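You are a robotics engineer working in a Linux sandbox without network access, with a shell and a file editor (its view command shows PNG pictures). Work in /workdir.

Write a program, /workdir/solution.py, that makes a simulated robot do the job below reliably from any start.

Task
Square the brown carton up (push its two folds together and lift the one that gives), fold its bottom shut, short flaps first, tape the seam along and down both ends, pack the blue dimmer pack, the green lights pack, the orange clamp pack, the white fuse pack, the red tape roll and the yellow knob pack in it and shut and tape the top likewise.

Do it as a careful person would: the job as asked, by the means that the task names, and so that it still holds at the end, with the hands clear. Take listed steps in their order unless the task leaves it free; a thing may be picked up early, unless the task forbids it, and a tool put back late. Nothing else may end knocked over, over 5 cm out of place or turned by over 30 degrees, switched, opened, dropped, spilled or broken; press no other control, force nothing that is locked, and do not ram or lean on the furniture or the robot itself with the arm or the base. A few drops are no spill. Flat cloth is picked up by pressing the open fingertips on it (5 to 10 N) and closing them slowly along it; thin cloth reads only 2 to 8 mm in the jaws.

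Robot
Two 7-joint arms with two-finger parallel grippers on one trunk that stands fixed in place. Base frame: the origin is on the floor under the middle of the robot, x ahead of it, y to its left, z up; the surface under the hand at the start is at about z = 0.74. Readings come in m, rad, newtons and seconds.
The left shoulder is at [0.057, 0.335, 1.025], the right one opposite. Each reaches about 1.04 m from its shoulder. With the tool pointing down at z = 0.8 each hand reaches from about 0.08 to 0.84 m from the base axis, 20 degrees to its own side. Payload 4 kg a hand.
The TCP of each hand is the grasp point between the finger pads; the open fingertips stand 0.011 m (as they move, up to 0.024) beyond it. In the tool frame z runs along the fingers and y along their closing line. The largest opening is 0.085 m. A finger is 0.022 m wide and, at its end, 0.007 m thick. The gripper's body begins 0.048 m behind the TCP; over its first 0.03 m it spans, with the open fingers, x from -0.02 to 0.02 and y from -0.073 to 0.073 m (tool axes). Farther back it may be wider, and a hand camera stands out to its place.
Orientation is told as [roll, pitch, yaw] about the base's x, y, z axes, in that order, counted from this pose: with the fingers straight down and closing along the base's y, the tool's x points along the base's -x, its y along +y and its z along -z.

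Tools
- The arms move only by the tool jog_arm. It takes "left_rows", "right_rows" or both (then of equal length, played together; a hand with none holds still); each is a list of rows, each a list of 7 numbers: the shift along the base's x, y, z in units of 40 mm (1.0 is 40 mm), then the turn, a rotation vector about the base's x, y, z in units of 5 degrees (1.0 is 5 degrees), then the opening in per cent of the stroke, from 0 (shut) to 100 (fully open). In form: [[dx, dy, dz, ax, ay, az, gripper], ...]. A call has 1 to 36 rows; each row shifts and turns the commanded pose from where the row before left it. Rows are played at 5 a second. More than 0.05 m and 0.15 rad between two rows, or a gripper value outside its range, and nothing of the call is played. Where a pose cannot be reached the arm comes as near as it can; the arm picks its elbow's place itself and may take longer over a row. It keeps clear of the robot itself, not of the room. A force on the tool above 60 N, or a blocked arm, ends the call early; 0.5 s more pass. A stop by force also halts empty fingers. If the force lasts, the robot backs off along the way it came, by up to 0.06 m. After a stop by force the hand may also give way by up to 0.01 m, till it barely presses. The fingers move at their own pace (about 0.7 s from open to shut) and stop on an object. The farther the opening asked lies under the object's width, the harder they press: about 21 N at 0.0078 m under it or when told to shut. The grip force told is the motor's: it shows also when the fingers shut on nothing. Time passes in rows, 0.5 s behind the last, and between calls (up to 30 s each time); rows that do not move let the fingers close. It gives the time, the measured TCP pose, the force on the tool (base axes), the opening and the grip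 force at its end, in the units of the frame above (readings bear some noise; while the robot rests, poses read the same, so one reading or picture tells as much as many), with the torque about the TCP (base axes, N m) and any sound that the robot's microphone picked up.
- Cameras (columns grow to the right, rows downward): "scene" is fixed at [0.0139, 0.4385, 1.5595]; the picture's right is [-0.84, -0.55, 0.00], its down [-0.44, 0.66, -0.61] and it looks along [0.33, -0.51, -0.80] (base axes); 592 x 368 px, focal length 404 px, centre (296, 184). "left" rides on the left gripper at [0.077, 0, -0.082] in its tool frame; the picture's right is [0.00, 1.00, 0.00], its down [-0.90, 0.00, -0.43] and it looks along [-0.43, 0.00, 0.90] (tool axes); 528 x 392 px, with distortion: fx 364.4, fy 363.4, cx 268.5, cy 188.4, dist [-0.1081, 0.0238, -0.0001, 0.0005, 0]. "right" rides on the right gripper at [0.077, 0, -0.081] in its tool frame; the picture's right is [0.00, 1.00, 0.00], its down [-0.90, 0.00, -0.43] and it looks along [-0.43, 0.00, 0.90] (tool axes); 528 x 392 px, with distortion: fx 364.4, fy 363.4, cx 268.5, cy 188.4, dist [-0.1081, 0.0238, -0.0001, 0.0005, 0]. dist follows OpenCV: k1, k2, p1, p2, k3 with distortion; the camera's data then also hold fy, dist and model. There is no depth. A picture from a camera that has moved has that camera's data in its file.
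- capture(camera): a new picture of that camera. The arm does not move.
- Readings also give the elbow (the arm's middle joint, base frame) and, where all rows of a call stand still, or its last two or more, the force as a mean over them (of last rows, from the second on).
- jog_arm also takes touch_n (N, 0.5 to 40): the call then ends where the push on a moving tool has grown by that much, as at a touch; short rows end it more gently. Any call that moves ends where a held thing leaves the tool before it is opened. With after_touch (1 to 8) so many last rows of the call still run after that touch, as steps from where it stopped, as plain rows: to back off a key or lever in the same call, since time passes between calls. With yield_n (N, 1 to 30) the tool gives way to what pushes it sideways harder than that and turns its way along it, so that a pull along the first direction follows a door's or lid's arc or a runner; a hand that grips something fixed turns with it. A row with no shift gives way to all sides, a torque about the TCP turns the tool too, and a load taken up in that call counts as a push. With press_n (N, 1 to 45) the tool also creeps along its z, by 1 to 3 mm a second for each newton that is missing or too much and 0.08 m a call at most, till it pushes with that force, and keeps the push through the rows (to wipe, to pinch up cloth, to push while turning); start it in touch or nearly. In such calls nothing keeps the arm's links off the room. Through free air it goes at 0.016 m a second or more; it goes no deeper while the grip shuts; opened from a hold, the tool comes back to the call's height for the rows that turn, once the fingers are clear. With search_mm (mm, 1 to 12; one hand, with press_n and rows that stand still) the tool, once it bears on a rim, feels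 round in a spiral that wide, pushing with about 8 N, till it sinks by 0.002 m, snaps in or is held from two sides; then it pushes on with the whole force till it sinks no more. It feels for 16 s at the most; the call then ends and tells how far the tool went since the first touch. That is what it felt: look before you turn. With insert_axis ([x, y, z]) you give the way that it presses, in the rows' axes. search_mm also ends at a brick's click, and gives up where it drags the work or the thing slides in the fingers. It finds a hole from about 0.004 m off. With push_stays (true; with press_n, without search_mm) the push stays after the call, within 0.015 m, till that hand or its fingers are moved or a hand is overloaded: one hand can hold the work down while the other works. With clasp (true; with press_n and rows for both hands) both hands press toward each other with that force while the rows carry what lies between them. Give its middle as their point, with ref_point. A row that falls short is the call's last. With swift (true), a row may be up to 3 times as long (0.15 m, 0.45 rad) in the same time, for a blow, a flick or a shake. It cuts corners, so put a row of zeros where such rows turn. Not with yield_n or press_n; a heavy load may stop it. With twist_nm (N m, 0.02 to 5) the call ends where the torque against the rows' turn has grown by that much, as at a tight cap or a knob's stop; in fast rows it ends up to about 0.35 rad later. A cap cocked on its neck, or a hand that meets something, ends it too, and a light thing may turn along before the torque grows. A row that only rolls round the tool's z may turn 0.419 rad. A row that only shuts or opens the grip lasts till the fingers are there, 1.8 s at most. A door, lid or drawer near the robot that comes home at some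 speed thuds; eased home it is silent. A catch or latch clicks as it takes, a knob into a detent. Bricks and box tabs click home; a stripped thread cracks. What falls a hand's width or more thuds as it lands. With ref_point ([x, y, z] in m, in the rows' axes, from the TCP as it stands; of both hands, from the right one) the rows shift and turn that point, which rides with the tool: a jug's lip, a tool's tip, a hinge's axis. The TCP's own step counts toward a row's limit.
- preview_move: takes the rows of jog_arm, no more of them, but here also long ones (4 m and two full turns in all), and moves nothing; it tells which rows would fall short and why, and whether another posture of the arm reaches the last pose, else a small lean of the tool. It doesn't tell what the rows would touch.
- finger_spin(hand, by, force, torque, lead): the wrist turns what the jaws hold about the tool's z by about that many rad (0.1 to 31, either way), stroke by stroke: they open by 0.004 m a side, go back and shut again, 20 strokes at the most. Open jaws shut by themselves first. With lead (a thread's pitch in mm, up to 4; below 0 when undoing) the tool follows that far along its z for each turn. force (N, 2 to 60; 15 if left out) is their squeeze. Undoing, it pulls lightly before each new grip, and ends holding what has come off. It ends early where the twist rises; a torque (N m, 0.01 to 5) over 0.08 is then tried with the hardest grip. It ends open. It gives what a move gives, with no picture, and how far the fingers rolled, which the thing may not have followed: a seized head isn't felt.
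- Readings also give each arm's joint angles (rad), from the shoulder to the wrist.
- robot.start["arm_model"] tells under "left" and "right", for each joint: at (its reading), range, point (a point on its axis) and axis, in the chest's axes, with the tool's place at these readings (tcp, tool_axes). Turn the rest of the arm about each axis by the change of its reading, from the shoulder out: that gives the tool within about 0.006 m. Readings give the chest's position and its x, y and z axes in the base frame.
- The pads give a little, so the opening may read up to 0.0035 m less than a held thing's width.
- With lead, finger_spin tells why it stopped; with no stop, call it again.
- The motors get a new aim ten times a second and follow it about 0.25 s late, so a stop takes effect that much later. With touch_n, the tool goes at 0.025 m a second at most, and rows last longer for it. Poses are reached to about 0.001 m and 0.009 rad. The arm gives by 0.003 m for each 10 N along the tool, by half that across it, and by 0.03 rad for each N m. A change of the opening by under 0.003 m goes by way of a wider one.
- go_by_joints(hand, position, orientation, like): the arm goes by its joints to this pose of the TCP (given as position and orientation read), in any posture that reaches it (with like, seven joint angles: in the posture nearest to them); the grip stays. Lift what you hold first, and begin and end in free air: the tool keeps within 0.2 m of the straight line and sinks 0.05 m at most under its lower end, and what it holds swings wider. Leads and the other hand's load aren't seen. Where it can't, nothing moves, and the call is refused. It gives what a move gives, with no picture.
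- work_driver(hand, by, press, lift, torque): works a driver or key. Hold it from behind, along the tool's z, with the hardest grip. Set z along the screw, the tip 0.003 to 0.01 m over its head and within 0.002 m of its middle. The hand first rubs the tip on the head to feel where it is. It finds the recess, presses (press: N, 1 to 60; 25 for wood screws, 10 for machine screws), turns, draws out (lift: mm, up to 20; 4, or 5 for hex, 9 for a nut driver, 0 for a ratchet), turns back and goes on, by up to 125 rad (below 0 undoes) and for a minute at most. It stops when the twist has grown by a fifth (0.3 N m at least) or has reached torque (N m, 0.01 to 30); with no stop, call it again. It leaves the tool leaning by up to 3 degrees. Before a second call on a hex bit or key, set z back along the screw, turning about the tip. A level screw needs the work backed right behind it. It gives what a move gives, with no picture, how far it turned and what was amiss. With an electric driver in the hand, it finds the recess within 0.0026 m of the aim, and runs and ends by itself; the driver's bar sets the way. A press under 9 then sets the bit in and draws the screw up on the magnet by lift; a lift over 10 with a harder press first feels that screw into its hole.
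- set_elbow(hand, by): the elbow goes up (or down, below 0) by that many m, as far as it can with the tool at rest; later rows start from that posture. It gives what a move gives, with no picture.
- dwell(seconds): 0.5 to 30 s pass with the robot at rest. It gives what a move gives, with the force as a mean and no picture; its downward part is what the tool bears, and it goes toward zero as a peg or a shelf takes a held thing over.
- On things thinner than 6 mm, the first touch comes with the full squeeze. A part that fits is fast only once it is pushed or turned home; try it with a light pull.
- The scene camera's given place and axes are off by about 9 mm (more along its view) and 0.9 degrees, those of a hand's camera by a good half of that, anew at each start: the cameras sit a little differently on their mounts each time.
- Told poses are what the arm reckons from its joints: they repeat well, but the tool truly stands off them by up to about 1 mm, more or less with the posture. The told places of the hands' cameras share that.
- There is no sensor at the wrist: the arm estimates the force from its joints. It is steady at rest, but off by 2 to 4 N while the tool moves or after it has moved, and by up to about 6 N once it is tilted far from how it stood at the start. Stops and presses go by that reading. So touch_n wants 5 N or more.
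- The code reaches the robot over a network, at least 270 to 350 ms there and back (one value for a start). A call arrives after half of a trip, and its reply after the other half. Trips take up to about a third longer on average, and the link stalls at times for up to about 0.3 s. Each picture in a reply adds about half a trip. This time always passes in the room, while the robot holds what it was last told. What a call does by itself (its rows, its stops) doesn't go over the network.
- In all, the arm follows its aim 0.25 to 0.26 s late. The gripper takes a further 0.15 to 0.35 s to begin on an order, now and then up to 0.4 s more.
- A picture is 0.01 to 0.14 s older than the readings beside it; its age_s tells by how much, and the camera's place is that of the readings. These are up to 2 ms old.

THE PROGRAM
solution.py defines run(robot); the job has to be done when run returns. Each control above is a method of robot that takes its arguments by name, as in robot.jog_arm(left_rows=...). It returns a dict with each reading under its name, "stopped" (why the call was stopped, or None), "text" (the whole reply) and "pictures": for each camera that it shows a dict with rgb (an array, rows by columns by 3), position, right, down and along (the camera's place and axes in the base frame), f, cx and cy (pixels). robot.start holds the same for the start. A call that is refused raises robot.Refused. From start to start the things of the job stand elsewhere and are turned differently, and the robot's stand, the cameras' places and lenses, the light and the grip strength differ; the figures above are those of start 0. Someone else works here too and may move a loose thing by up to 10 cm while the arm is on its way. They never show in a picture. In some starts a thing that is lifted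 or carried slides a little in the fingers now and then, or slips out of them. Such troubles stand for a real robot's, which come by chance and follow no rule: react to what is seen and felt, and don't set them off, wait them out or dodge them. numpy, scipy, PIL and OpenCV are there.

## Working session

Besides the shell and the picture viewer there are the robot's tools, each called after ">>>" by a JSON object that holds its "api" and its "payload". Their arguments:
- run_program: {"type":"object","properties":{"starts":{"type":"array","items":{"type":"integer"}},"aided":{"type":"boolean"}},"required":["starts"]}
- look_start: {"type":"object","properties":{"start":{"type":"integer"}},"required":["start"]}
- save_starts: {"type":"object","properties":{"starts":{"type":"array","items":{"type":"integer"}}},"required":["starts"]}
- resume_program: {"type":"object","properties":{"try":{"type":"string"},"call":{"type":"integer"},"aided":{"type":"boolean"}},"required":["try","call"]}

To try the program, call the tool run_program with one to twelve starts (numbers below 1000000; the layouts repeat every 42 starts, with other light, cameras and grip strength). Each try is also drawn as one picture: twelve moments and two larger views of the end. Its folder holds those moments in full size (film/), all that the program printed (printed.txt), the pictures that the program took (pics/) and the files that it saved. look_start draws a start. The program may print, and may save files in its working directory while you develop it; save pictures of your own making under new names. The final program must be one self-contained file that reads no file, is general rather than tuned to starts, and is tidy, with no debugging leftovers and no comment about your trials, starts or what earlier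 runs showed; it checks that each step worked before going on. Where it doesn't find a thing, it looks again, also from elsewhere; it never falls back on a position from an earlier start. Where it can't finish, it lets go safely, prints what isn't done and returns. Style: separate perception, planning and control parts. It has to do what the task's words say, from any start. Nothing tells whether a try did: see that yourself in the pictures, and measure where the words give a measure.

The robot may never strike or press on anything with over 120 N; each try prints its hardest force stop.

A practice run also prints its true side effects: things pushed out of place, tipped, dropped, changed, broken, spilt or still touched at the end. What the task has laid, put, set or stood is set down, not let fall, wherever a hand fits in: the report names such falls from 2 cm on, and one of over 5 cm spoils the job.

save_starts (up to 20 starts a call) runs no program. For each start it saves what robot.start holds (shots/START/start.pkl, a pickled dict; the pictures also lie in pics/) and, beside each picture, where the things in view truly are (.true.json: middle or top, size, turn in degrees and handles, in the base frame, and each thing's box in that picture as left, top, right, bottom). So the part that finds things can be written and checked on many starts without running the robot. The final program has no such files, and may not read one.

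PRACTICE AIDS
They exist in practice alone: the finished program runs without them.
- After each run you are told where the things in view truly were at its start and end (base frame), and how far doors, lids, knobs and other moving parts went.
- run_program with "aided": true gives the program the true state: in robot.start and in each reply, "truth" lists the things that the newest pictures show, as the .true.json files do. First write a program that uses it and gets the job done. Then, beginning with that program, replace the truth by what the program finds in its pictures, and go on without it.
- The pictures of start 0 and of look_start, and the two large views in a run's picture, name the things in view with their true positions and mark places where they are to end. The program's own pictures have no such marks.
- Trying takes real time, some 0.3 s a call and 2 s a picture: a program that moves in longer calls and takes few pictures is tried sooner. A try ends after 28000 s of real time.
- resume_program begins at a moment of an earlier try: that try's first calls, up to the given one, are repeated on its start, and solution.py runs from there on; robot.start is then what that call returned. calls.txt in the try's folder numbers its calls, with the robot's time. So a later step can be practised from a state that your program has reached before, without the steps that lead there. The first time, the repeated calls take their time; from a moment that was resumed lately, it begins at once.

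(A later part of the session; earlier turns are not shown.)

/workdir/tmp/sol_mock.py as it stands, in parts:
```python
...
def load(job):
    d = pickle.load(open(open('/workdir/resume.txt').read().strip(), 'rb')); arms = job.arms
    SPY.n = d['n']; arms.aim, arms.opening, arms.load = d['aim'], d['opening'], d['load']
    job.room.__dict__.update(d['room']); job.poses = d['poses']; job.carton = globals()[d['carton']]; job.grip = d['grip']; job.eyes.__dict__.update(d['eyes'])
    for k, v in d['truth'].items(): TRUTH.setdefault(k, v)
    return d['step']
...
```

```bash
cd /workdir && cat src/z_debug.py dev/stub.py dev/mock.py dev/off2.py dev/layouts.py dev/cam.py; cat tmp/t3.py
```

```text
# ---------------------------------------------------------------- debugging (not in the final program)
import sys, traceback, pickle, time, os
np.set_printoptions(precision=4, suppress=True, linewidth=170)
TRUTH = {}
class Spy:
    def __init__(s, robot):
        s.r = robot; s.n = 0; s.mock = type(robot).__name__ == 'Mock'; s.start = dict(robot.start); s.Refused = robot.Refused; s.last = s.start
        if 'arm_model' not in s.start:
            s.start['arm_model'] = pickle.load(open('/workdir/shots/19/start.pkl', 'rb'))['arm_model']
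        s.note(robot.start)
    def note(s, r):
        for t in r.get('truth') or []: TRUTH[t['name']] = dict(t, at=s.n)
    def __getattr__(s, name):
        def f(**k):
            r = getattr(s.r, name)(**k); s.n += 1; s.note(r)
            if 'left_position' in r:
                s.last = r
                if not s.mock:
                    with open('log.txt', 'a') as fh: fh.write(repr((s.n, name, k, {a: b for a, b in r.items() if a not in ('text', 'pictures', 'truth')})) + '\n')
                extra = [l for l in r['text'].split('\n') if not l.startswith(('t:', 'left_', 'right_', 'chest', 'left joints', 'right joints', 'hardest', 'stops so', 'heard: rip', 'right hand out of reach, approached as far as the arm can: row 1'))]
                if extra or r['stopped']: print(f'  [{s.n}] TEXT', [e[:150] for e in extra] or r['stopped'])
            return r
        return f
SPY = None
def say(*a): print(f"[{SPY.n} {SPY.last['t']:.0f}s]", *a)
def flaps(): return ' '.join(f"{''.join(w[0] for w in n.split()[2:])}={x['now']:.0f}" for n, x in sorted(TRUTH.items()) if n.startswith('brown') and 'now' in x and abs(x['now']) > 2.5 and n.split()[2:] not in (['back', 'wall'], ['right', 'wall']))
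def report(arms, tag=''):
    if SPY.mock: return
    def state(h):
        e = (place(arms.pose(h)) - place(arms.aim[h])) * 1000
        return f"{h[0].upper()} F{arms.force(h).round(0)} e{e.round(0)} w{arms.width(h)*1000:.1f}"
    say(tag, state('left'), state('right'))
def save(i, job):
    if SPY.mock: return
    arms = job.arms; arms.play()
    pickle.dump(dict(n=SPY.n, step=i, aim=arms.aim, opening=arms.opening, load=arms.load, room=job.room.__dict__, truth=TRUTH, poses=job.poses, carton=state_name(job.carton), grip=job.grip,
                     eyes=job.eyes.__dict__), open(f'ck_{i}.pkl', 'wb'))
def load(job):
    d = pickle.load(open(open('/workdir/resume.txt').read().strip(), 'rb')); arms = job.arms
    SPY.n = d['n']; arms.aim, arms.opening, arms.load = d['aim'], d['opening'], d['load']
    job.room.__dict__.update(d['room']); job.poses = d['poses']; job.carton = globals()[d['carton']]; job.grip = d['grip']; job.eyes.__dict__.update(d['eyes'])
    for k, v in d['truth'].items(): TRUTH.setdefault(k, v)
    return d['step']
def main(robot):
    job = Job(robot); first = load(job) if robot.start['t'] > 1 else 0
    last = int(open('/workdir/last.txt').read()) if os.path.exists('/workdir/last.txt') else 99
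    for i, (name, step) in list(enumerate(job.steps()))[first:last + 1]:
        save(i, job); say('STEP', i, name, 'call', SPY.n); step()
    say('DONE')
def run(robot):
    global SPY
    out = sys.stdout
    if type(robot).__name__ != 'Mock': sys.stdout = open('out.txt', 'w', buffering=1)
    SPY = Spy(robot)
    try: main(SPY)
    except Exception: say('FAILED', traceback.format_exc()[-700:] if not isinstance(sys.exc_info()[1], Trouble) else (sys.exc_info()[1], [f.name for f in traceback.extract_tb(sys.exc_info()[2])][2:]))
    sys.stdout = out
def why(pl, hand, path, load, touches):
    ch = pl.chains[hand]; path, = refine(path)
    span = norm([apply(M, (0, 0, -0.3095)) - ch.shoulder for M in path], axis=1)
    s = f'{hand} span {span.min():.2f}-{span.max():.2f}'
    q = ch.postures(path[0])
    if not len(q): return s + ' no posture'
    c, miss = ch.track(q, path); cost, b = pl.rate(hand, c, load, touches); cost += BARRED * (miss > LOST); i = cost.argmin(); b = b[i]
    hg = pl.room.gap(b[:, HAND], touches); mg = np.minimum(c[i] - ch.limits[:, 0], ch.limits[:, 1] - c[i])
    return s + ' cost %.1f arm %.3f hand %.3f@%s own %.3f margin %.2f@%s jump %.2f miss %.3f n %d/%d' % (cost[i], pl.room.gap(b[:, 2:ARM.stop]).min(), hg.min(), tuple(map(int, np.unravel_index(hg.argmin(), hg.shape))), ball_gap(b[:, :len(UPPER_ARM)], b[:, HAND]).min(), mg.min(), tuple(map(int, np.unravel_index(mg.argmin(), mg.shape))), np.abs(np.diff(c[i], axis=0)).max() if len(path) > 1 else 0, miss[i], (cost < 100).sum(), len(path))
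_choose = Planner.choose
def _spy_choose(self, arms, ways, touches):
    t = time.time(); best = _choose(self, arms, ways, touches)
    caller = [f.name for f in traceback.extract_stack() if f.name not in ('approach', '_spy_choose', 'reach_for', '<lambda>')][-2:]
    if best[0] > float(os.environ.get('SHOW', 2.5)) * len(ways): say('  plan', *caller, '%.1fs' % (time.time() - t), 'cost %.1f' % best[0], [(h[0], '%.1f' % p.cost, [w is p.way for w in ways[h]].index(True), len(p.lead), len(p.postures)) for h, p in best[1] or ()])
    if best[1] is None and os.environ.get('WHY'):
        for h in ways:
            for i, w in enumerate(ways[h][:30]): print('     ', i, why(self, h, w.path, arms.load[h], touches))
    return best
Planner.choose = _spy_choose
_rate = Planner.rate
def _spy_rate(self, hand, course, load, touches=None):
    cost, b = _rate(self, hand, course, load, touches)
    if os.environ.get('LEAD') and touches is None:
        ch = self.chains[hand]; i = cost.argmin(); hg = self.room.gap(b[i][:, HAND]); ag = self.room.gap(b[i][:, 2:ARM.stop]); own = ball_gap(b[i][:, :len(UPPER_ARM)], b[i][:, HAND])
        print('      lead', hand, len(course), 'cost %.1f arm %.3f@%s hand %.3f@%s own %.3f@%d margin %.2f jump %.2f' % (cost[i], ag.min(), np.unravel_index(ag.argmin(), ag.shape)[0], hg.min(), tuple(map(int, np.unravel_index(hg.argmin(), hg.shape))), own.min(), own.argmin(), ch.margin(course[i]).min(), np.abs(np.diff(course[i], axis=0)).max()))
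    return cost, b
Planner.rate = _spy_rate
_easiest = Job.easiest
def _spy_easiest(self, thing, spots, costs, count=1):
    t = time.time(); best = _easiest(self, thing, spots, costs, count); p = best[0]
    say('  spot', traceback.extract_stack()[-2].name, '%.1fs' % (time.time() - t), place(p)[:2].round(3), '%.0f' % yaw_of(p), '%.1f' % self.clearance(thing, p), np.round(list(costs(p)), 1))
    return best
Job.easiest = _spy_easiest


# ---- truth-based stand-in for the perception
Bench = namedtuple('Bench', 'front_x wall_y leaflet things')
def true_pose(thing, near, T=None):
    T = T or TRUTH
    if thing.name == 'carton':
        c = T['brown carton']; F = vec(*c['centre'])
        if thing is FLAT: return frame((*F[:2], TABLE_Z), rz(c['yaw'] + 90)) if c['tilt'] < 10 else None
        t = max([t for n, t in T.items() if n in ('brown carton left wall', 'brown carton right wall', 'brown carton back wall')], key=lambda t: t['at'])
        lw = 180 - t['now'] if 'back' in t['name'] else t['now']
        if thing is LYING: return frame((*F[:2], TABLE_Z), rz(c['yaw'] + 90)) @ frame((0, -0.07 * cos(lw), WIDTH / 2 + CARD), rz(90) @ rx(-90)) if c['tilt'] < 10 and lw > 60 else None
        if abs(c['tilt'] - 90) > 10 or abs(F[2] - TABLE_Z + thing.low[2]) > 0.012: return None
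        R = rz(yaw_of(near) + wrap(c['yaw'] - yaw_of(near), 180))
        n = rz(c['yaw'])[:, 1] * (-1 if thing.low[2] < -0.1 else 1)
        P = F + n * (0.00175 + 0.07 * sin(lw)) + rz(c['yaw'])[:, 0] * 0.07 * cos(lw)
        return frame((*P[:2], TABLE_Z - thing.low[2]), R)
    if thing is GUN:
        g = T['blue tape gun']; return frame(g['centre'], rz(g['yaw'])) @ frame((0.1415, -0.0505, 0))
    t = T[thing.name]
    if thing is GOODS_BOARD: return frame((*t['centre'][:2], TABLE_Z), rz(t['yaw'] + 90))
    return frame(t['centre'], rz(t['yaw']))
def truth_name(thing): return {'carton': 'brown carton', 'tape gun': 'blue tape gun'}.get(thing.name, thing.name)
def state_name(thing): return [k for k, v in globals().items() if v is thing and k.isupper()][0] if thing not in GOODS else thing.name
class Eyes:
    def __init__(s, start): pass
    def view(s, camera, picture): return (SPY.n, camera)
    def log(s, kind, views, **k):
        if not SPY.mock:
            with open('looks.pkl', 'ab') as f: pickle.dump(dict(kind=kind, views=views, n=SPY.n, truth=dict(TRUTH), read={a: b for a, b in SPY.last.items() if a not in ('pictures', 'truth')}, **k), f)
    def fresh(s, name, views):
        if not SPY.mock and TRUTH.get(name, {}).get('at', -1) < views[0][0]: SPY.capture(camera='scene')
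        return SPY.mock or TRUTH.get(name, {}).get('at', -1) >= views[0][0]
    def bench(s, views):
        s.log('bench', views); T = TRUTH
        if any(n not in T for n in ('carton leaflet', 'blue tape gun', 'brown carton', 'goods board', *(g.name for g in GOODS))): return None
        L = T['carton leaflet']; dx, dy = (round(v / 0.05) * 0.05 for v in (L['centre'][0] - 0.66, L['centre'][1] + 0.195))
        say('bench', dx, dy)
        return Bench(0.2 + dx, -0.725 + dy, frame((*L['centre'][:2], TABLE_Z), rz(L['yaw'] + 90)) @ frame((-0.097, 0, 0)), [(t, true_pose(t, None)) for t in (FLAT, GUN, GOODS_BOARD, *GOODS)])
    def find(s, thing, views, near, kind='find'):
        if SPY.mock: return near
        ok = s.fresh(truth_name(thing), views); s.log(kind, views, thing=state_name(thing), near=near, fresh=ok)
        pose = true_pose(thing, near) if ok else None
        if pose is None: say(kind, state_name(thing), 'NOT SEEN' if not ok else TRUTH[truth_name(thing)])
        elif kind == 'find' or offset(pose, near) > 0.003: say(kind, state_name(thing), place(pose).round(3), '%.0f' % yaw_of(pose), 'off', ((place(pose) - place(near)) * 1000).round(0), '%.0f' % wrap(yaw_of(pose) - yaw_of(near)), flaps() if thing.name == 'carton' else '')
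        return pose
    def is_at(s, thing, views, near):
        pose = s.find(thing, views, near, 'is_at')
        return pose is None or offset(pose, near) < 0.006
    def grip(s, view, hand):
        if SPY.mock: return GUN_GRIP
        s.fresh('blue tape gun', [view]); s.log('grip', [view])
        G = hand @ inverse(GUN_GRIP); g = TRUTH['blue tape gun']
        c = apply(inverse(G), g['centre']); h = apply(inverse(G), g['handles'][0])
        a = atan2(h[2] - c[2], c[0] - h[0]); m = (c + h) / 2
        out = inverse(frame([m[0], 0, m[2]], ry(a)) @ frame([0.1885, 0, 0])) @ GUN_GRIP
        say('in hand', place(out).round(4), 'tau %.1f' % np.degrees(np.arcsin(out[0, 2])), 'y', c[1].round(4), h[1].round(4))
        return out
    def tape(s, view, box): s.log('tape', [view], near=box)
    def held(s, good, view): s.log('held', [view], thing=good.name)
    def packed(s, good, view, box):
        if SPY.mock: return
        s.log('packed', [view], thing=good.name, near=box); t = TRUTH[good.name]
        say('packed', good.name, (apply(inverse(box), t['centre']) * 1000).round(0), '%.0f' % wrap(t['yaw'] - yaw_of(box), 180), t['tilt'])
"""Kinematics-only stand-in for the robot: checks that plans exist and rows are legal."""
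import os,sys,pickle,json,numpy as np
from scipy.spatial.transform import Rotation as Rot
sys.path.insert(0,'/workdir/dev'); from layouts import things
class Refused(Exception): pass
class Mock:
    offline=True; Refused=Refused
    def __init__(s,S,n):
        s.S=S; s.start=pickle.load(open(f'/workdir/shots/{n}/start.pkl','rb'))
        s.start['truth']=things(n)
        s.k={h:S['Chain'](s.start['arm_model'][h],np.array(s.start['chest position'])) for h in S['HANDS']}
        s.q={h:np.array(s.start[h+'_joint angles']) for h in s.k}; s.t=0; s.w={h:0.085 for h in s.k}
        s.cmd={h:s.pose(h) for h in s.k}
    def pose(s,h):
        p,R,_,_=s.k[h].forward(s.q[h][None]); return s.S['frame'](p[0],R[0])
    def reply(s):
        r=dict(stopped=None,text='t:',t=s.t,pictures={c:None for c in ('left','right','scene')})
        for h in s.k:
            M=s.pose(h); r[h+'_position']=M[:3,3].tolist(); r[h+'_orientation']=Rot.from_matrix(M[:3,:3]@s.S['DOWN']).as_euler('xyz').tolist()
            r[h+'_joint angles']=s.q[h].tolist(); r[h+'_ft_force']=[0,0,0]; r[h+'_wrist_torque']=[0,0,0]; r[h+'_width']=s.w[h]; r[h+'_grasp_force']=0
        return r
    def jog_arm(s,left_rows=None,right_rows=None,**k):
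        n=0
        for h,rows in (('left',left_rows),('right',right_rows)):
            worst=0;mg=9
            for r in rows or ():
                d=np.array(r[:3])*0.04; a=np.radians(r[3:6])*5
                assert np.linalg.norm(d)<=0.0501 and np.linalg.norm(a)<=0.1501,r
                s.cmd[h]=s.S['frame'](s.cmd[h][:3,3]+d,Rot.from_rotvec(a).as_matrix()@s.cmd[h][:3,:3])
                c,m=s.k[h].track(s.q[h][None],[s.cmd[h]]); s.q[h]=c[0,0]; worst=max(worst,m[0]); mg=min(mg,s.k[h].margin(s.q[h])); s.w[h]=r[6]*0.00085
            if worst>0.02 or mg<0.03: print('  MOCK',h,'miss %.3f margin %.2f'%(worst,mg))
            n=max(n,len(rows or ()))
        s.t+=n*0.2+0.9; return s.reply()
    def go_by_joints(s,hand,position,orientation,like):
        s.q[hand]=np.array(like); s.cmd[hand]=s.S['frame'](position,Rot.from_euler('xyz',orientation).as_matrix()@s.S['DOWN']); s.t+=3.2; return s.reply()
    def capture(s,camera): s.t+=0.5; return s.reply()
    def dwell(s,seconds): s.t+=seconds; return s.reply()
    def set_elbow(s,hand,by):
        c,r=s.k[hand].elbow_choices(s.q[hand][None],s.cmd[hand]); s.q[hand]=c[0,np.abs(r[0]-by).argmin()]; s.t+=3; return s.reply()
if __name__=='__main__':
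    for n in sys.argv[1:]:
        S={}; exec(compile(open(os.environ.get('SOL','/workdir/solution.py')).read(),'solution.py','exec'),S); print('=====',n); S['run'](Mock(S,int(n)))
import sys,time
sys.path.insert(0,'/workdir/dev'); import mock
exec(open('/workdir/solution.py').read())
def make(n):
    global SPY
    TRUTH.clear(); SPY=Spy(mock.Mock(globals(),n)); job=Job(SPY); job.survey(); return job
def detail(job,hand,way,load,touches):
    pl=job.planner; chain=pl.chains[hand]; path=np.concatenate([p.path for p in (way,*way.then)])
    span=norm(wrists(path)-chain.shoulder,axis=1); print('span ',span.round(2))
    if not chain.reaches(path): return
    sw=np.linspace(-50,50,5); elbow,poses=chain.elbows(path,sw).reshape(-1,3),np.tile(path,(5,1,1)); wrist=wrists(poses)
    balls=arm_balls(chain.shoulder,elbow,wrist,poses[:,:3,3],poses[:,:3,:3],load)
    bend=np.arccos(np.clip(((wrist-elbow)*poses[:,:3,2]).sum(1)/chain.fore,-1,1))
    M=pl.margins(balls[:,None],(chain.limits[5,1]-bend)[:,None],touches); c=sum(shortfall(m,*l) for m,*l in M).reshape(5,-1)+np.abs(sw)[:,None]/200; i=c.argmin(0); j=np.arange(len(path))
    print('swiv ',sw[i])
    for nm,(m,*_) in zip(('arm  ','hand ','own  ','j6   '),M): print(nm,m.reshape(5,-1)[i,j].round(3 if nm!='j6   ' else 2))
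def until_fail(n):
    """run the mock till a Trouble; returns job and the failing approach's arguments"""
    global SPY
    TRUTH.clear(); SPY=Spy(mock.Mock(globals(),n)); job=Job(SPY); last={}
    real=job.arms.approach
    def spy(moves,touches=(),opening=None):
        r=real(moves,touches,opening)
        if r is None: last.update(moves=moves,touches=touches)
        return r
    job.arms.approach=spy
    import io,contextlib
    with contextlib.redirect_stdout(io.StringIO()):
        try:
            for name,step in job.steps(): step()
        except Trouble as e: err=e
        else: err=None
    print(n,name,err)
    return job,last
def explain(job,last):
    pl=job.planner; arms=job.arms
    for move in last['moves'] if isinstance(last['moves'],list) else [last['moves']]:
        for h in move:
            for w in move[h][:6]:
                print('  ',why(pl,h,w.path,arms.load[h],last['touches']))
                if pl.chains[h].reaches(w.path):
                    a=(h,arms.joints(h),arms.aim[h],w,refine(w.path)[0],arms.load[h],last['touches'])
                    P=sorted(pl.direct_plans(*a)+pl.swung_plans(*a),key=lambda p:p.cost)[:3]; now=pl.chains[OTHER[h]].balls(arms.joints(OTHER[h]),arms.load[OTHER[h]])
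                    print('      ',[('%.1f'%p.cost,'lead %.3f'%ball_gap(p.lead_balls,now).min(),'work %.3f'%ball_gap(p.work_balls,now).min()) for p in P])
"""Start truth of every layout, from whatever runs have shown; the rest nominal."""
import json,glob,pickle,numpy as np
def things(n):
    T={}
    for f in glob.glob(f'/workdir/runs/*_start*/looks.pkl'):
        if int(f.split('start')[1].split('/')[0])%42==n%42:
            d=pickle.load(open(f,'rb'))
            if d['kind']=='bench': T.update(d['truth'])
    for f in glob.glob(f'/workdir/runs/034_start{n}/truth.json'): T.update(json.load(open(f)))
    for f in glob.glob(f'/workdir/shots/{n}/pics/*.true.json'): T.update({t['name']:t for t in json.load(open(f))['things']})
    if 'carton leaflet' in T: d=np.array(T['carton leaflet']['centre'][:2])-(0.66,-0.195)
    else: d=np.array(T['goods board']['centre'][:2])-(0.39,0.14) if n not in (3,33) else {3:(0.1,-0.15),33:(0.05,-0.1)}[n]
    d=np.round(np.array(d)/0.05)*0.05
    for name,c,yaw in (('carton leaflet',(0.66,-0.195,0.873),-90),('goods board',(0.39,0.14,0.745),-90),('brown carton',(0.37,-0.125,0.742),-90),('blue tape gun',(0.41,-0.525,0.769),0),('white fuse pack',(0.39,0.086,0.762),-90),('red tape roll',(0.292,0.192,0.76),0),('yellow knob pack',(0.292,0.086,0.765),0)):
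        T.setdefault(name,dict(name=name,centre=[c[0]+d[0],c[1]+d[1],c[2]],yaw=yaw,tilt=0))
    return list(T.values())
import json,cv2,numpy as np
class Cam:
    def __init__(s,f):
        d=json.load(open(f[:-4]+'.json')); s.d=d; s.im=cv2.imread(f)
        s.p=np.array(d['position']); s.R=np.array([d['right'],d['down'],d['along']]).T
        s.K=np.array([[d['f'],0,d['cx']],[0,d.get('fy',d['f']),d['cy']],[0,0,1]]); s.D=np.array(d.get('dist',[0]*5),float)
    def ray(s,u,v):
        x=cv2.undistortPoints(np.array([[[u,v]]],float),s.K,s.D)[0,0]
        r=s.R@np.array([x[0],x[1],1]); return r/np.linalg.norm(r)
    def onz(s,u,v,z):
        r=s.ray(u,v); return s.p+r*(z-s.p[2])/r[2]
    def proj(s,P):
        P=(np.atleast_2d(P)-s.p)@s.R
        return cv2.projectPoints(P.reshape(-1,1,3),np.zeros(3),np.zeros(3),s.K,s.D)[0][:,0]
    def plane(s,o,ex,ey,w,h,res):
        a,b=np.meshgrid(np.arange(int(w/res))*res,np.arange(int(h/res))*res)
        P=np.array(o)+a[...,None]*np.array(ex)+b[...,None]*np.array(ey)
        uv=s.proj(P.reshape(-1,3)).reshape(*a.shape,2).astype(np.float32)
        return cv2.remap(s.im,uv[...,0],uv[...,1],cv2.INTER_CUBIC)
def tri(obs):
    A=np.zeros((3,3));b=np.zeros(3)
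    for c,u,v in obs:
        r=c.ray(u,v);M=np.eye(3)-np.outer(r,r);A+=M;b+=M@c.p
    return np.linalg.solve(A,b)
exec(open('/workdir/dev/off2.py').read())
for n in map(int,sys.argv[1:]): explain(*until_fail(n))
```

```bash
cd /workdir && ls runs | tail -12; ls runs/047_start0; cat runs/047_start0/out.txt | cut -c1-220 | head -80; python3 - <<'E'
import pickle
f=open('/workdir/runs/047_start0/looks.pkl','rb'); L=[]
while True:
    try: L.append(pickle.load(f))
    except EOFError: break
for d in L:
    if d.get('thing') in ('TUBE',):
        print(d['n'],d['kind'],d['thing'],d['fresh'])
        for n,t in d['truth'].items():
            if n.startswith('brown'): print('   ',t)
        break
E
```

```text
041_start61
042_start61
043_start61
044_start61
045_start61
046_start61
047_start0
047_start12
047_start19
047_start22
047_start26
047_start37
calls.txt
ck_0.pkl
ck_1.pkl
ck_2.pkl
film
film.png
log.txt
looks.pkl
out.txt
pics
printed.txt
solution.py
[0 0s] STEP 0 find the things call 0
[7 10s] bench 0.0 0.05
[7 10s] STEP 1 square the carton up call 7
[9 17s] find FLAT [ 0.379 -0.084  0.74 ] 15 off [0. 0. 0.] 0 
[9 17s]   spot lay_ready 0.1s [ 0.35  -0.095] 0 0.0 [0.6 0. ]
[9 17s]   plan square_up lay_ready 0.1s cost 100.0 []
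[12 26s] pressed L F[-2.  4. 13.] e[-0. -1.  7.] w85.6 R F[-0.  0. -1.] e[-0.  0.  0.] w85.1
[15 35s] find FLAT [ 0.354 -0.094  0.74 ] 4 off [4. 1. 0.] 4 
[15 35s]   spot lay_ready 0.0s [ 0.354 -0.094] 4 0.0 [0.3 0. ]
[22 50s] down L F[0. 0. 4.] e[-0. -1.  0.] w60.5 R F[ 0.  1. -0.] e[ 0. -0. -0.] w85.1
[23 53s] push L F[-1. 34. 12.] e[-2. 19. -0.] w62.4 R F[  0. -25.   5.] e[  8. -26.  -2.] w85.6
[24 56s] open L F[-1. 17.  5.] e[-1.  7.  0.] w61.1 R F[  2. -11.   2.] e[ 3. -6.  2.] w85.6
[24 56s] push 14.512459589496238
  [25] TEXT ['stopped in row 3 (left hand): the held thing left the tool; the commanded pose is now the measured one']
[29 74s] find LYING [ 0.365 -0.218  0.814] 95 off [  4. -15.   0.] 1 lw=86
[29 74s] STEP 2 stand it bottom up call 29
[29 74s]   spot station 4.6s [ 0.4  -0.07] 50 0.6 [1.3 0.  0.  0.  0.  0.  0. ]
[29 74s]   spot stand_up 3.4s [ 0.34 -0.12] 85 0.0 [0.6 0.2]
[38 110s] clasped L F[-2. 10.  1.] e[-1.  5. -1.] w61.1 R F[  1. -10.  -2.] e[ 2. -7. -0.] w60.8
[39 115s] landed L F[ 0. 16.  6.] e[2. 6. 1.] w62.1 R F[ -0. -15.   6.] e[-0. -5.  1.] w62.1
  [40] TEXT ['stopped in row 3 (left hand): the held thing left the tool; the commanded pose is now the measured one']
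[45 126s] find TUBE [ 0.178 -0.107  0.86 ] 85 off [-142.   13.    0.] 0 lw=89
  [46] TEXT ["left hand out of reach, approached as far as the arm can: row 6 (row 6: the arm would meet the robot's body; short by 0.01 m and 0.052 rad)"]
[47 129s] find TUBE [ 0.178 -0.107  0.86 ] 85 off [0. 0. 0.] 0 lw=89
[54 146s] pinched L F[ 1.  0. -0.] e[0. 0. 0.] w85.1 R F[-1.  0. -0.] e[ 0. -1.  1.] w3.5
[58 156s] find TUBE [ 0.368 -0.102  0.86 ] 50 off [-32. -32.   0.] 0 lw=63
[62 163s] pinched L F[-0. -1. -1.] e[-0. -0.  0.] w85.1 R F[-1.  1. -0.] e[0. 0. 0.] w3.5
[66 171s] find TUBE [ 0.359 -0.068  0.86 ] 47 off [-41.   2.   0.] -3 lw=68
[71 180s] pinched L F[-0.  0.  0.] e[0. 0. 0.] w85.1 R F[-1.  1. -0.] e[ 0. -0. -1.] w3.5
[75 187s] find TUBE [ 0.361 -0.073  0.86 ] 47 off [-39.  -3.   0.] -3 lw=68
[75 187s] FAILED (Trouble('the carton does not come to where it can be shut'), ['stand_up', 'swing_to'])
45 find TUBE True
    {'name': 'brown carton', 'centre': [0.25, -0.113, 0.861], 'size': [0.2, 0.101, 0.004], 'yaw': -95.0, 'tilt': 90, 'foot_top_z': [0.811, 0.912], 'at': 45}
    {'name': 'brown carton inside', 'top': [0.321, -0.119, 0.906], 'size': [0.188, 0.128], 'yaw': -95.0, 'at': 45}
    {'name': 'brown carton back top flap', 'centre': [0.393, -0.127, 0.775], 'handles': [[0.393, -0.127, 0.748]], 'moves': 'turns', 'axis': [0.09, 1.0, 0.0], 'pivot': [0.393, -0.127, 0.811], 'now': -0.4, 'shut_open': [90.0, 0.0], 'at': 45}
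    {'name': 'brown carton back wall', 'centre': [0.393, -0.127, 0.861], 'moves': 'turns', 'axis': [0.0, 0.0, 1.0], 'pivot': [0.382, -0.226, 0.861], 'now': 90.6, 'shut_open': [90.0, 0.0], 'at': 45}
    {'name': 'brown carton front top flap', 'centre': [0.25, -0.113, 0.775], 'handles': [[0.25, -0.113, 0.748]], 'moves': 'turns', 'axis': [-0.09, -1.0, 0.0], 'pivot': [0.25, -0.113, 0.811], 'now': 0.3, 'shut_open': [90.0, 0.0], 'at': 44}
    {'name': 'brown carton back bottom flap', 'centre': [0.393, -0.127, 0.948], 'handles': [[0.39, -0.159, 0.975]], 'moves': 'turns', 'axis': [-0.09, -1.0, 0.0], 'pivot': [0.393, -0.127, 0.912], 'now': 0.0, 'shut_open': [90.0, 0.0], 'at': 45}
    {'name': 'brown carton left top flap', 'centre': [0.33, -0.018, 0.779], 'handles': [[0.33, -0.018, 0.752]], 'moves': 'turns', 'axis': [-1.0, 0.1, 0.0], 'pivot': [0.33, -0.018, 0.815], 'now': 0.0, 'shut_open': [90.0, 0.0], 'at': 44}
    {'name': 'brown carton left wall', 'centre': [0.33, -0.018, 0.861], 'moves': 'turns', 'axis': [0.0, 0.0, 1.0], 'pivot': [0.4, -0.027, 0.861], 'now': 89.4, 'shut_open': [90.0, 0.0], 'at': 44}
    {'name': 'brown carton front bottom flap', 'centre': [0.25, -0.113, 0.948], 'handles': [[0.253, -0.081, 0.975]], 'moves': 'turns', 'axis': [0.09, 1.0, 0.0], 'pivot': [0.25, -0.113, 0.912], 'now': 0.1, 'shut_open': [90.0, 0.0], 'at': 45}
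    {'name': 'brown carton left bottom flap', 'centre': [0.33, -0.018, 0.944], 'handles': [[0.353, -0.02, 0.971]], 'moves': 'turns', 'axis': [1.0, -0.1, 0.0], 'pivot': [0.33, -0.018, 0.908], 'now': 0.0, 'shut_open': [90.0, 0.0], 'at': 45}
    {'name': 'brown carton right wall', 'centre': [0.313, -0.221, 0.861], 'moves': 'turns', 'axis': [0.0, 0.0, 1.0], 'pivot': [0.243, -0.213, 0.861], 'now': 89.4, 'shut_open': [90.0, 0.0], 'at': 45}
    {'name': 'brown carton right top flap', 'centre': [0.312, -0.221, 0.779], 'handles': [[0.312, -0.221, 0.752]], 'moves': 'turns', 'axis': [1.0, -0.1, 0.0], 'pivot': [0.312, -0.221, 0.815], 'now': -0.0, 'shut_open': [90.0, 0.0], 'at': 45}
    {'name': 'brown carton right bottom flap', 'centre': [0.312, -0.221, 0.944], 'handles': [[0.29, -0.219, 0.971]], 'moves': 'turns', 'axis': [-1.0, 0.1, 0.0], 'pivot': [0.312, -0.221, 0.908], 'now': -0.0, 'shut_open': [90.0, 0.0], 'at': 45}
```

```bash
cd /workdir && cat > dev/looks.py <<'E'
import pickle
def looks(run):
    f=open(f'/workdir/runs/{run}/looks.pkl','rb'); L=[]
    while True:
        try: L.append(pickle.load(f))
        except EOFError: return L
E
python3 - <<'E'
import sys; sys.path.insert(0,'dev')
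from looks import looks
for th in ('FLAT','LYING'):
  for d in looks('047_start0'):
    if d.get('thing')==th:
        print(d['n'],d['kind'],d['thing'],d['fresh'])
        for n,t in d['truth'].items():
            if n.startswith('brown'): print('   ',n[12:],{k:v for k,v in t.items() if k in('centre','axis','pivot','now','at','yaw','top','tilt')})
        break
for r in (12,19,37):
    for d in looks(f'047_start{r}')[:3]: print(r,d['kind'],d.get('thing'),[(n.replace('brown carton','bc'),t['at']) for n,t in d['truth'].items()])
E
for n in 22 26; do cut -c1-200 runs/047_start$n/out.txt | head -30; done
```

```text
9 find FLAT True
     {'centre': [0.379, -0.084, 0.742], 'yaw': -75.0, 'tilt': 0, 'at': 9}
     inside {'top': [0.336, -0.095, 0.814], 'yaw': -75.0, 'at': 9}
     back top flap {'centre': [0.499, -0.196, 0.751], 'axis': [-0.26, 0.97, 0.0], 'pivot': [0.465, -0.206, 0.751], 'now': -0.1, 'at': 9}
     back wall {'centre': [0.416, -0.219, 0.751], 'axis': [-0.97, -0.26, 0.0], 'pivot': [0.442, -0.315, 0.749], 'now': 178.0, 'at': 9}
     front top flap {'centre': [0.463, -0.061, 0.742], 'axis': [0.26, -0.97, 0.0], 'pivot': [0.428, -0.07, 0.742], 'now': 0.0, 'at': 9}
     back bottom flap {'centre': [0.333, -0.241, 0.751], 'axis': [0.26, -0.97, 0.0], 'pivot': [0.367, -0.232, 0.751], 'now': 0.0, 'at': 9}
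     left top flap {'centre': [0.451, -0.033, 0.748], 'axis': [-0.26, 0.96, -0.03], 'pivot': [0.417, -0.042, 0.748], 'now': 0.0, 'at': 9}
     left wall {'centre': [0.371, -0.055, 0.748], 'axis': [-0.97, -0.26, 0.0], 'pivot': [0.39, -0.122, 0.749], 'now': 2.0, 'at': 9}
     front bottom flap {'centre': [0.296, -0.106, 0.742], 'axis': [-0.26, 0.97, 0.0], 'pivot': [0.33, -0.097, 0.742], 'now': -0.0, 'at': 9}
     left bottom flap {'centre': [0.292, -0.076, 0.748], 'axis': [0.26, -0.96, 0.03], 'pivot': [0.326, -0.067, 0.748], 'now': 0.0, 'at': 9}
29 find LYING True
     {'centre': [0.365, -0.213, 0.742], 'yaw': -85.0, 'tilt': 0, 'at': 29}
     inside {'top': [0.321, -0.216, 0.813], 'yaw': -85.0, 'at': 29}
     back top flap {'centre': [0.452, -0.216, 0.885], 'axis': [-0.08, 1.0, 0.0], 'pivot': [0.417, -0.219, 0.885], 'now': -0.4, 'at': 29}
     back wall {'centre': [0.366, -0.223, 0.885], 'axis': [-1.0, -0.08, 0.0], 'pivot': [0.374, -0.323, 0.883], 'now': 94.4, 'at': 29}
     front top flap {'centre': [0.451, -0.206, 0.742], 'axis': [0.08, -1.0, 0.0], 'pivot': [0.416, -0.208, 0.742], 'now': 0.2, 'at': 29}
     back bottom flap {'centre': [0.28, -0.23, 0.885], 'axis': [0.08, -1.0, 0.0], 'pivot': [0.316, -0.227, 0.885], 'now': 0.0, 'at': 29}
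     left top flap {'centre': [0.44, -0.11, 0.814], 'axis': [-0.01, 0.08, -1.0], 'pivot': [0.404, -0.112, 0.814], 'now': 0.0, 'at': 29}
     left wall {'centre': [0.358, -0.116, 0.814], 'axis': [-1.0, -0.08, 0.0], 'pivot': [0.358, -0.123, 0.883], 'now': 85.6, 'at': 29}
     front bottom flap {'centre': [0.279, -0.22, 0.742], 'axis': [-0.08, 1.0, 0.0], 'pivot': [0.315, -0.217, 0.742], 'now': 0.1, 'at': 29}
     left bottom flap {'centre': [0.275, -0.123, 0.814], 'axis': [0.01, -0.08, 1.0], 'pivot': [0.311, -0.12, 0.814], 'now': 0.0, 'at': 29}
     right wall {'centre': [0.374, -0.319, 0.813], 'axis': [-1.0, -0.08, 0.0], 'pivot': [0.373, -0.312, 0.743], 'now': 85.6, 'at': 29}
     right top flap {'centre': [0.456, -0.313, 0.813], 'axis': [0.01, -0.08, 1.0], 'pivot': [0.421, -0.315, 0.813], 'now': -0.0, 'at': 29}
     right bottom flap {'centre': [0.292, -0.326, 0.813], 'axis': [-0.01, 0.08, -1.0], 'pivot': [0.327, -0.323, 0.813], 'now': -0.0, 'at': 29}
12 bench None [('bc', 4), ('blue dimmer pack', 4), ('bc inside', 4), ('green lights pack', 4), ('orange clamp pack', 4), ('white fuse pack', 4), ('red tape roll', 4), ('yellow knob pack', 4), ('bc back bottom flap', 4), ('bc back wall', 4), ('goods board', 4), ('bc front bottom flap', 4), ('bc left bottom flap', 4), ('bc left wall', 0), ('bc back top flap', 0), ('bc front top flap', 0)]
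12 bench None [('bc', 8), ('blue dimmer pack', 8), ('bc inside', 8), ('green lights pack', 8), ('orange clamp pack', 8), ('white fuse pack', 8), ('red tape roll', 8), ('yellow knob pack', 8), ('bc back bottom flap', 8), ('bc back wall', 8), ('goods board', 8), ('bc front bottom flap', 8), ('bc left bottom flap', 8), ('bc left wall', 8), ('bc back top flap', 0), ('bc front top flap', 0), ('blue tape gun', 8), ('bc left top flap', 8)]
12 bench None [('bc', 12), ('blue dimmer pack', 12), ('bc inside', 12), ('green lights pack', 12), ('orange clamp pack', 12), ('white fuse pack', 12), ('red tape roll', 12), ('yellow knob pack', 12), ('bc back bottom flap', 12), ('bc back wall', 12), ('goods board', 12), ('bc front bottom flap', 8), ('bc left bottom flap', 8), ('bc left wall', 12), ('bc back top flap', 12), ('bc front top flap', 12), ('blue tape gun', 12), ('bc left top flap', 12)]
19 bench None [('bc', 7), ('blue dimmer pack', 7), ('bc inside', 7), ('green lights pack', 7), ('orange clamp pack', 7), ('white fuse pack', 7), ('red tape roll', 7), ('yellow knob pack', 7), ('carton leaflet', 2), ('bc back top flap', 7), ('bc back wall', 7), ('bc front top flap', 2), ('bc left top flap', 7), ('bc left wall', 7), ('goods board', 7), ('bc back bottom flap', 7), ('bc front bottom flap', 1), ('bc left bottom flap', 7), ('blue tape gun', 7)]
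19 find FLAT [('bc', 8), ('blue dimmer pack', 10), ('bc inside', 10), ('green lights pack', 10), ('orange clamp pack', 10), ('white fuse pack', 10), ('red tape roll', 10), ('yellow knob pack', 10), ('carton leaflet', 10), ('bc back top flap', 10), ('bc back wall', 10), ('bc front top flap', 10), ('bc left top flap', 10), ('bc left wall', 10), ('goods board', 7), ('bc back bottom flap', 10), ('bc front bottom flap', 10), ('bc left bottom flap', 10), ('blue tape gun', 7)]
19 find FLAT [('bc', 8), ('blue dimmer pack', 13), ('bc inside', 13), ('green lights pack', 13), ('orange clamp pack', 13), ('white fuse pack', 13), ('red tape roll', 13), ('yellow knob pack', 13), ('carton leaflet', 13), ('bc back top flap', 13), ('bc back wall', 13), ('bc front top flap', 13), ('bc left top flap', 13), ('bc left wall', 13), ('goods board', 7), ('bc back bottom flap', 13), ('bc front bottom flap', 13), ('bc left bottom flap', 13), ('blue tape gun', 7)]
37 bench None [('bc', 7), ('blue dimmer pack', 7), ('bc inside', 7), ('green lights pack', 7), ('orange clamp pack', 7), ('white fuse pack', 7), ('red tape roll', 7), ('yellow knob pack', 7), ('bc back wall', 7), ('bc back bottom flap', 7), ('bc back top flap', 7), ('goods board', 7), ('carton leaflet', 1), ('bc left wall', 7), ('bc front bottom flap', 7), ('bc front top flap', 2), ('bc left bottom flap', 7), ('bc left top flap', 2)]
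37 bench None [('bc', 11), ('blue dimmer pack', 11), ('bc inside', 11), ('green lights pack', 11), ('orange clamp pack', 11), ('white fuse pack', 11), ('red tape roll', 11), ('yellow knob pack', 11), ('bc back wall', 11), ('bc back bottom flap', 11), ('bc back top flap', 11), ('goods board', 11), ('carton leaflet', 11), ('bc left wall', 11), ('bc front bottom flap', 11), ('bc front top flap', 2), ('bc left bottom flap', 11), ('bc left top flap', 2)]
37 bench None [('bc', 15), ('blue dimmer pack', 15), ('bc inside', 15), ('green lights pack', 15), ('orange clamp pack', 15), ('white fuse pack', 15), ('red tape roll', 15), ('yellow knob pack', 15), ('bc back wall', 15), ('bc back bottom flap', 15), ('bc back top flap', 15), ('goods board', 15), ('carton leaflet', 15), ('bc left wall', 15), ('bc front bottom flap', 11), ('bc front top flap', 15), ('bc left bottom flap', 11), ('bc left top flap', 15)]
[0 0s] STEP 0 find the things call 0
[7 9s] bench 0.0 -0.15000000000000002
[7 9s] STEP 1 square the carton up call 7
[9 13s] find FLAT [ 0.349 -0.276  0.74 ] 10 off [0. 0. 0.] 0 
[9 13s]   spot lay_ready 0.1s [ 0.35  -0.265] 0 0.0 [0.6 0. ]
[9 13s]   plan square_up lay_ready 0.0s cost 100.0 []
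[14 22s] pressed L F[0. 0. 0.] e[-0.  1.  0.] w85.3 R F[-3. -1. 24.] e[-0. -0.  7.] w86.0
[17 26s] find FLAT [ 0.348 -0.269  0.74 ] 4 off [-2. -4.  0.] 4 
[17 26s]   spot lay_ready 0.1s [ 0.348 -0.269] 4 0.1 [0.3 0. ]
[23 38s] down L F[0. 1. 1.] e[ 0. -0.  1.] w60.4 R F[ 0. -2.  0.] e[-1. -0. -1.] w85.3
[24 40s] push L F[-4. 29.  9.] e[ 2. 13.  0.] w62.0 R F[  3. -25.   2.] e[  3. -32.  -4.] w85.6
[25 43s] open L F[-1. 10.  4.] e[1. 5. 1.] w61.2 R F[  2. -14.   0.] e[ 2. -9.  2.] w85.6
[25 43s] push 10.953668092637828
  [26] TEXT ['stopped in row 7 (left hand): the held thing left the tool; the commanded pose is now the measured one']
  [28] TEXT ['stopped in row 9 (right hand): the held thing left the tool; the commanded pose is now the measured one']
[31 61s] find LYING [ 0.357 -0.398  0.814] 93 off [  2. -19.   0.] -1 lw=87
[31 61s] STEP 2 stand it bottom up call 31
[31 61s]   spot station 6.4s [ 0.42  -0.245] 35 0.9 [1.7 0.2 0.5 0.  0.  0.  0. ]
[31 61s]   spot stand_up 5.9s [ 0.32 -0.27] 85 0.0 [0.7 0.3]
[35 85s] clasped L F[-1. 13. -3.] e[ 2.  5. -0.] w60.8 R F[  2. -13.   0.] e[ 0. -7.  1.] w60.4
[36 90s] landed L F[ 1. 16.  1.] e[3. 6. 1.] w61.2 R F[ -1. -17.   4.] e[-1. -6.  1.] w61.2
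  [37] TEXT ['stopped in row 3 (right hand): the held thing left the tool; the commanded pose is now the measured one']
[42 103s] find TUBE [ 0.177 -0.258  0.86 ] 85 off [-143.   12.    0.] 0 lw=90
[44 108s] find TUBE [ 0.177 -0.258  0.86 ] 85 off [0. 0. 0.] 0 lw=90
[48 116s] pinched L F[-0. -1. -0.] e[-0. -0. -0.] w85.3 R F[ 0. -2.  1.] e[0. 0. 1.] w3.6
[52 126s] find TUBE [ 0.401 -0.264  0.86 ] 35 off [-19. -19.   0.] 0 lw=68
[52 126s] STEP 3 fold its bottom shut call 52
[60 150s] short L F[-0. -0. -1.] e[-0. -0.  1.] w0.0 R F[ 0. -1.  1.] e[-0. -0.  0.] w0.0
[68 172s] kept L F[-1. -1.  1.] e[-0.  1. -0.] w85.3 R F[ 0. -1.  0.] e[-1.  1. -0.] w85.3
[72 187s] long L F[-1. -0. -0.] e[ 0. -0.  0.] w0.0 R F[-1. -1. -0.] e[0. 0. 0.] w0.0
[0 0s] STEP 0 find the things call 0
[15 18s] bench 0.1 0.05
[15 18s] STEP 1 square the carton up call 15
[17 21s] find FLAT [ 0.479 -0.07   0.74 ] 21 off [0. 0. 0.] 0 
[17 21s]   spot lay_ready 0.2s [ 0.45  -0.065] 0 0.0 [0.6 0. ]
[17 21s]   plan square_up lay_ready 0.2s cost 100.0 []
[20 24s] is_at FLAT NOT SEEN
[21 27s] pressed L F[-2.  2. 14.] e[1. 0. 7.] w85.6 R F[1. 1. 0.] e[-1.  0.  0.] w85.1
[25 37s] find FLAT [ 0.45  -0.068  0.74 ] 5 off [-0. -3.  0.] 5 
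[25 37s]   spot lay_ready 0.1s [ 0.45  -0.068] 5 0.1 [0.4 0. ]
[32 53s] down L F[ 1. -0.  2.] e[0. 1. 1.] w60.5 R F[ 1. -0. -0.] e[-0.  1. -0.] w85.1
[33 56s] push L F[-4. 29. 10.] e[-0. 19.  0.] w62.5 R F[  3. -24.   1.] e[  6. -26.  -3.] w85.6
[34 59s] open L F[-1. 14.  7.] e[0. 8. 1.] w60.7 R F[ 2. -9.  0.] e[ 2. -5.  1.] w85.6
[34 59s] push 11.474279810955238
  [35] TEXT ['stopped in row 3 (left hand): the held thing left the tool; the commanded pose is now the measured one']
[37 73s]   plan find look 1.0s cost 100.0 []
[39 78s] find LYING [ 0.463 -0.188  0.814] 95 off [  4. -11.   0.] 0 lw=86
[39 78s] STEP 2 stand it bottom up call 39
[39 78s]   spot station 3.3s [ 0.46  -0.095] 30 0.0 [0.1 0.2 0.  0.  0.  0.  0. ]
[39 78s]   spot stand_up 1.7s [ 0.44  -0.095] 85 0.0 [0.3 0. ]
[48 112s] clasped L F[-2. 12.  2.] e[-0.  5. -0.] w60.7 R F[  4. -10.   1.] e[ 2. -7. -1.] w61.2
[49 117s] landed L F[-1. 18.  0.] e[2. 7. 0.] w61.2 R F[ -0. -14.   5.] e[ 1. -5.  1.] w62.0
  [50] TEXT ['stopped in row 3 (right hand): the held thing left the tool; the commanded pose is now the measured one']
[55 130s] find TUBE [ 0.278 -0.107  0.86 ] 85 off [-142.   13.    0.] 0 lw=89
[57 133s] find TUBE [ 0.278 -0.107  0.86 ] 85 off [0. 0. 0.] 0 lw=89
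[59 136s] is_at TUBE [ 0.27  -0.045  0.86 ] 79 off [-9. 63.  0.] -6 lw=86
[61 139s] find TUBE [ 0.27  -0.045  0.86 ] 79 off [-9. 63.  0.] -6 lw=86
[63 142s] find TUBE [ 0.27  -0.045  0.86 ] 79 off [0. 0. 0.] 0 lw=86
[67 149s] pinched L F[ 1. -1.  1.] e[-0. -0.  0.] w85.1 R F[-0.  1. -1.] e[-0. -0. -0.] w3.5
[71 159s] find TUBE [ 0.44  -0.096  0.86 ] 40 off [ 0. -1.  0.] 0 lw=85
```

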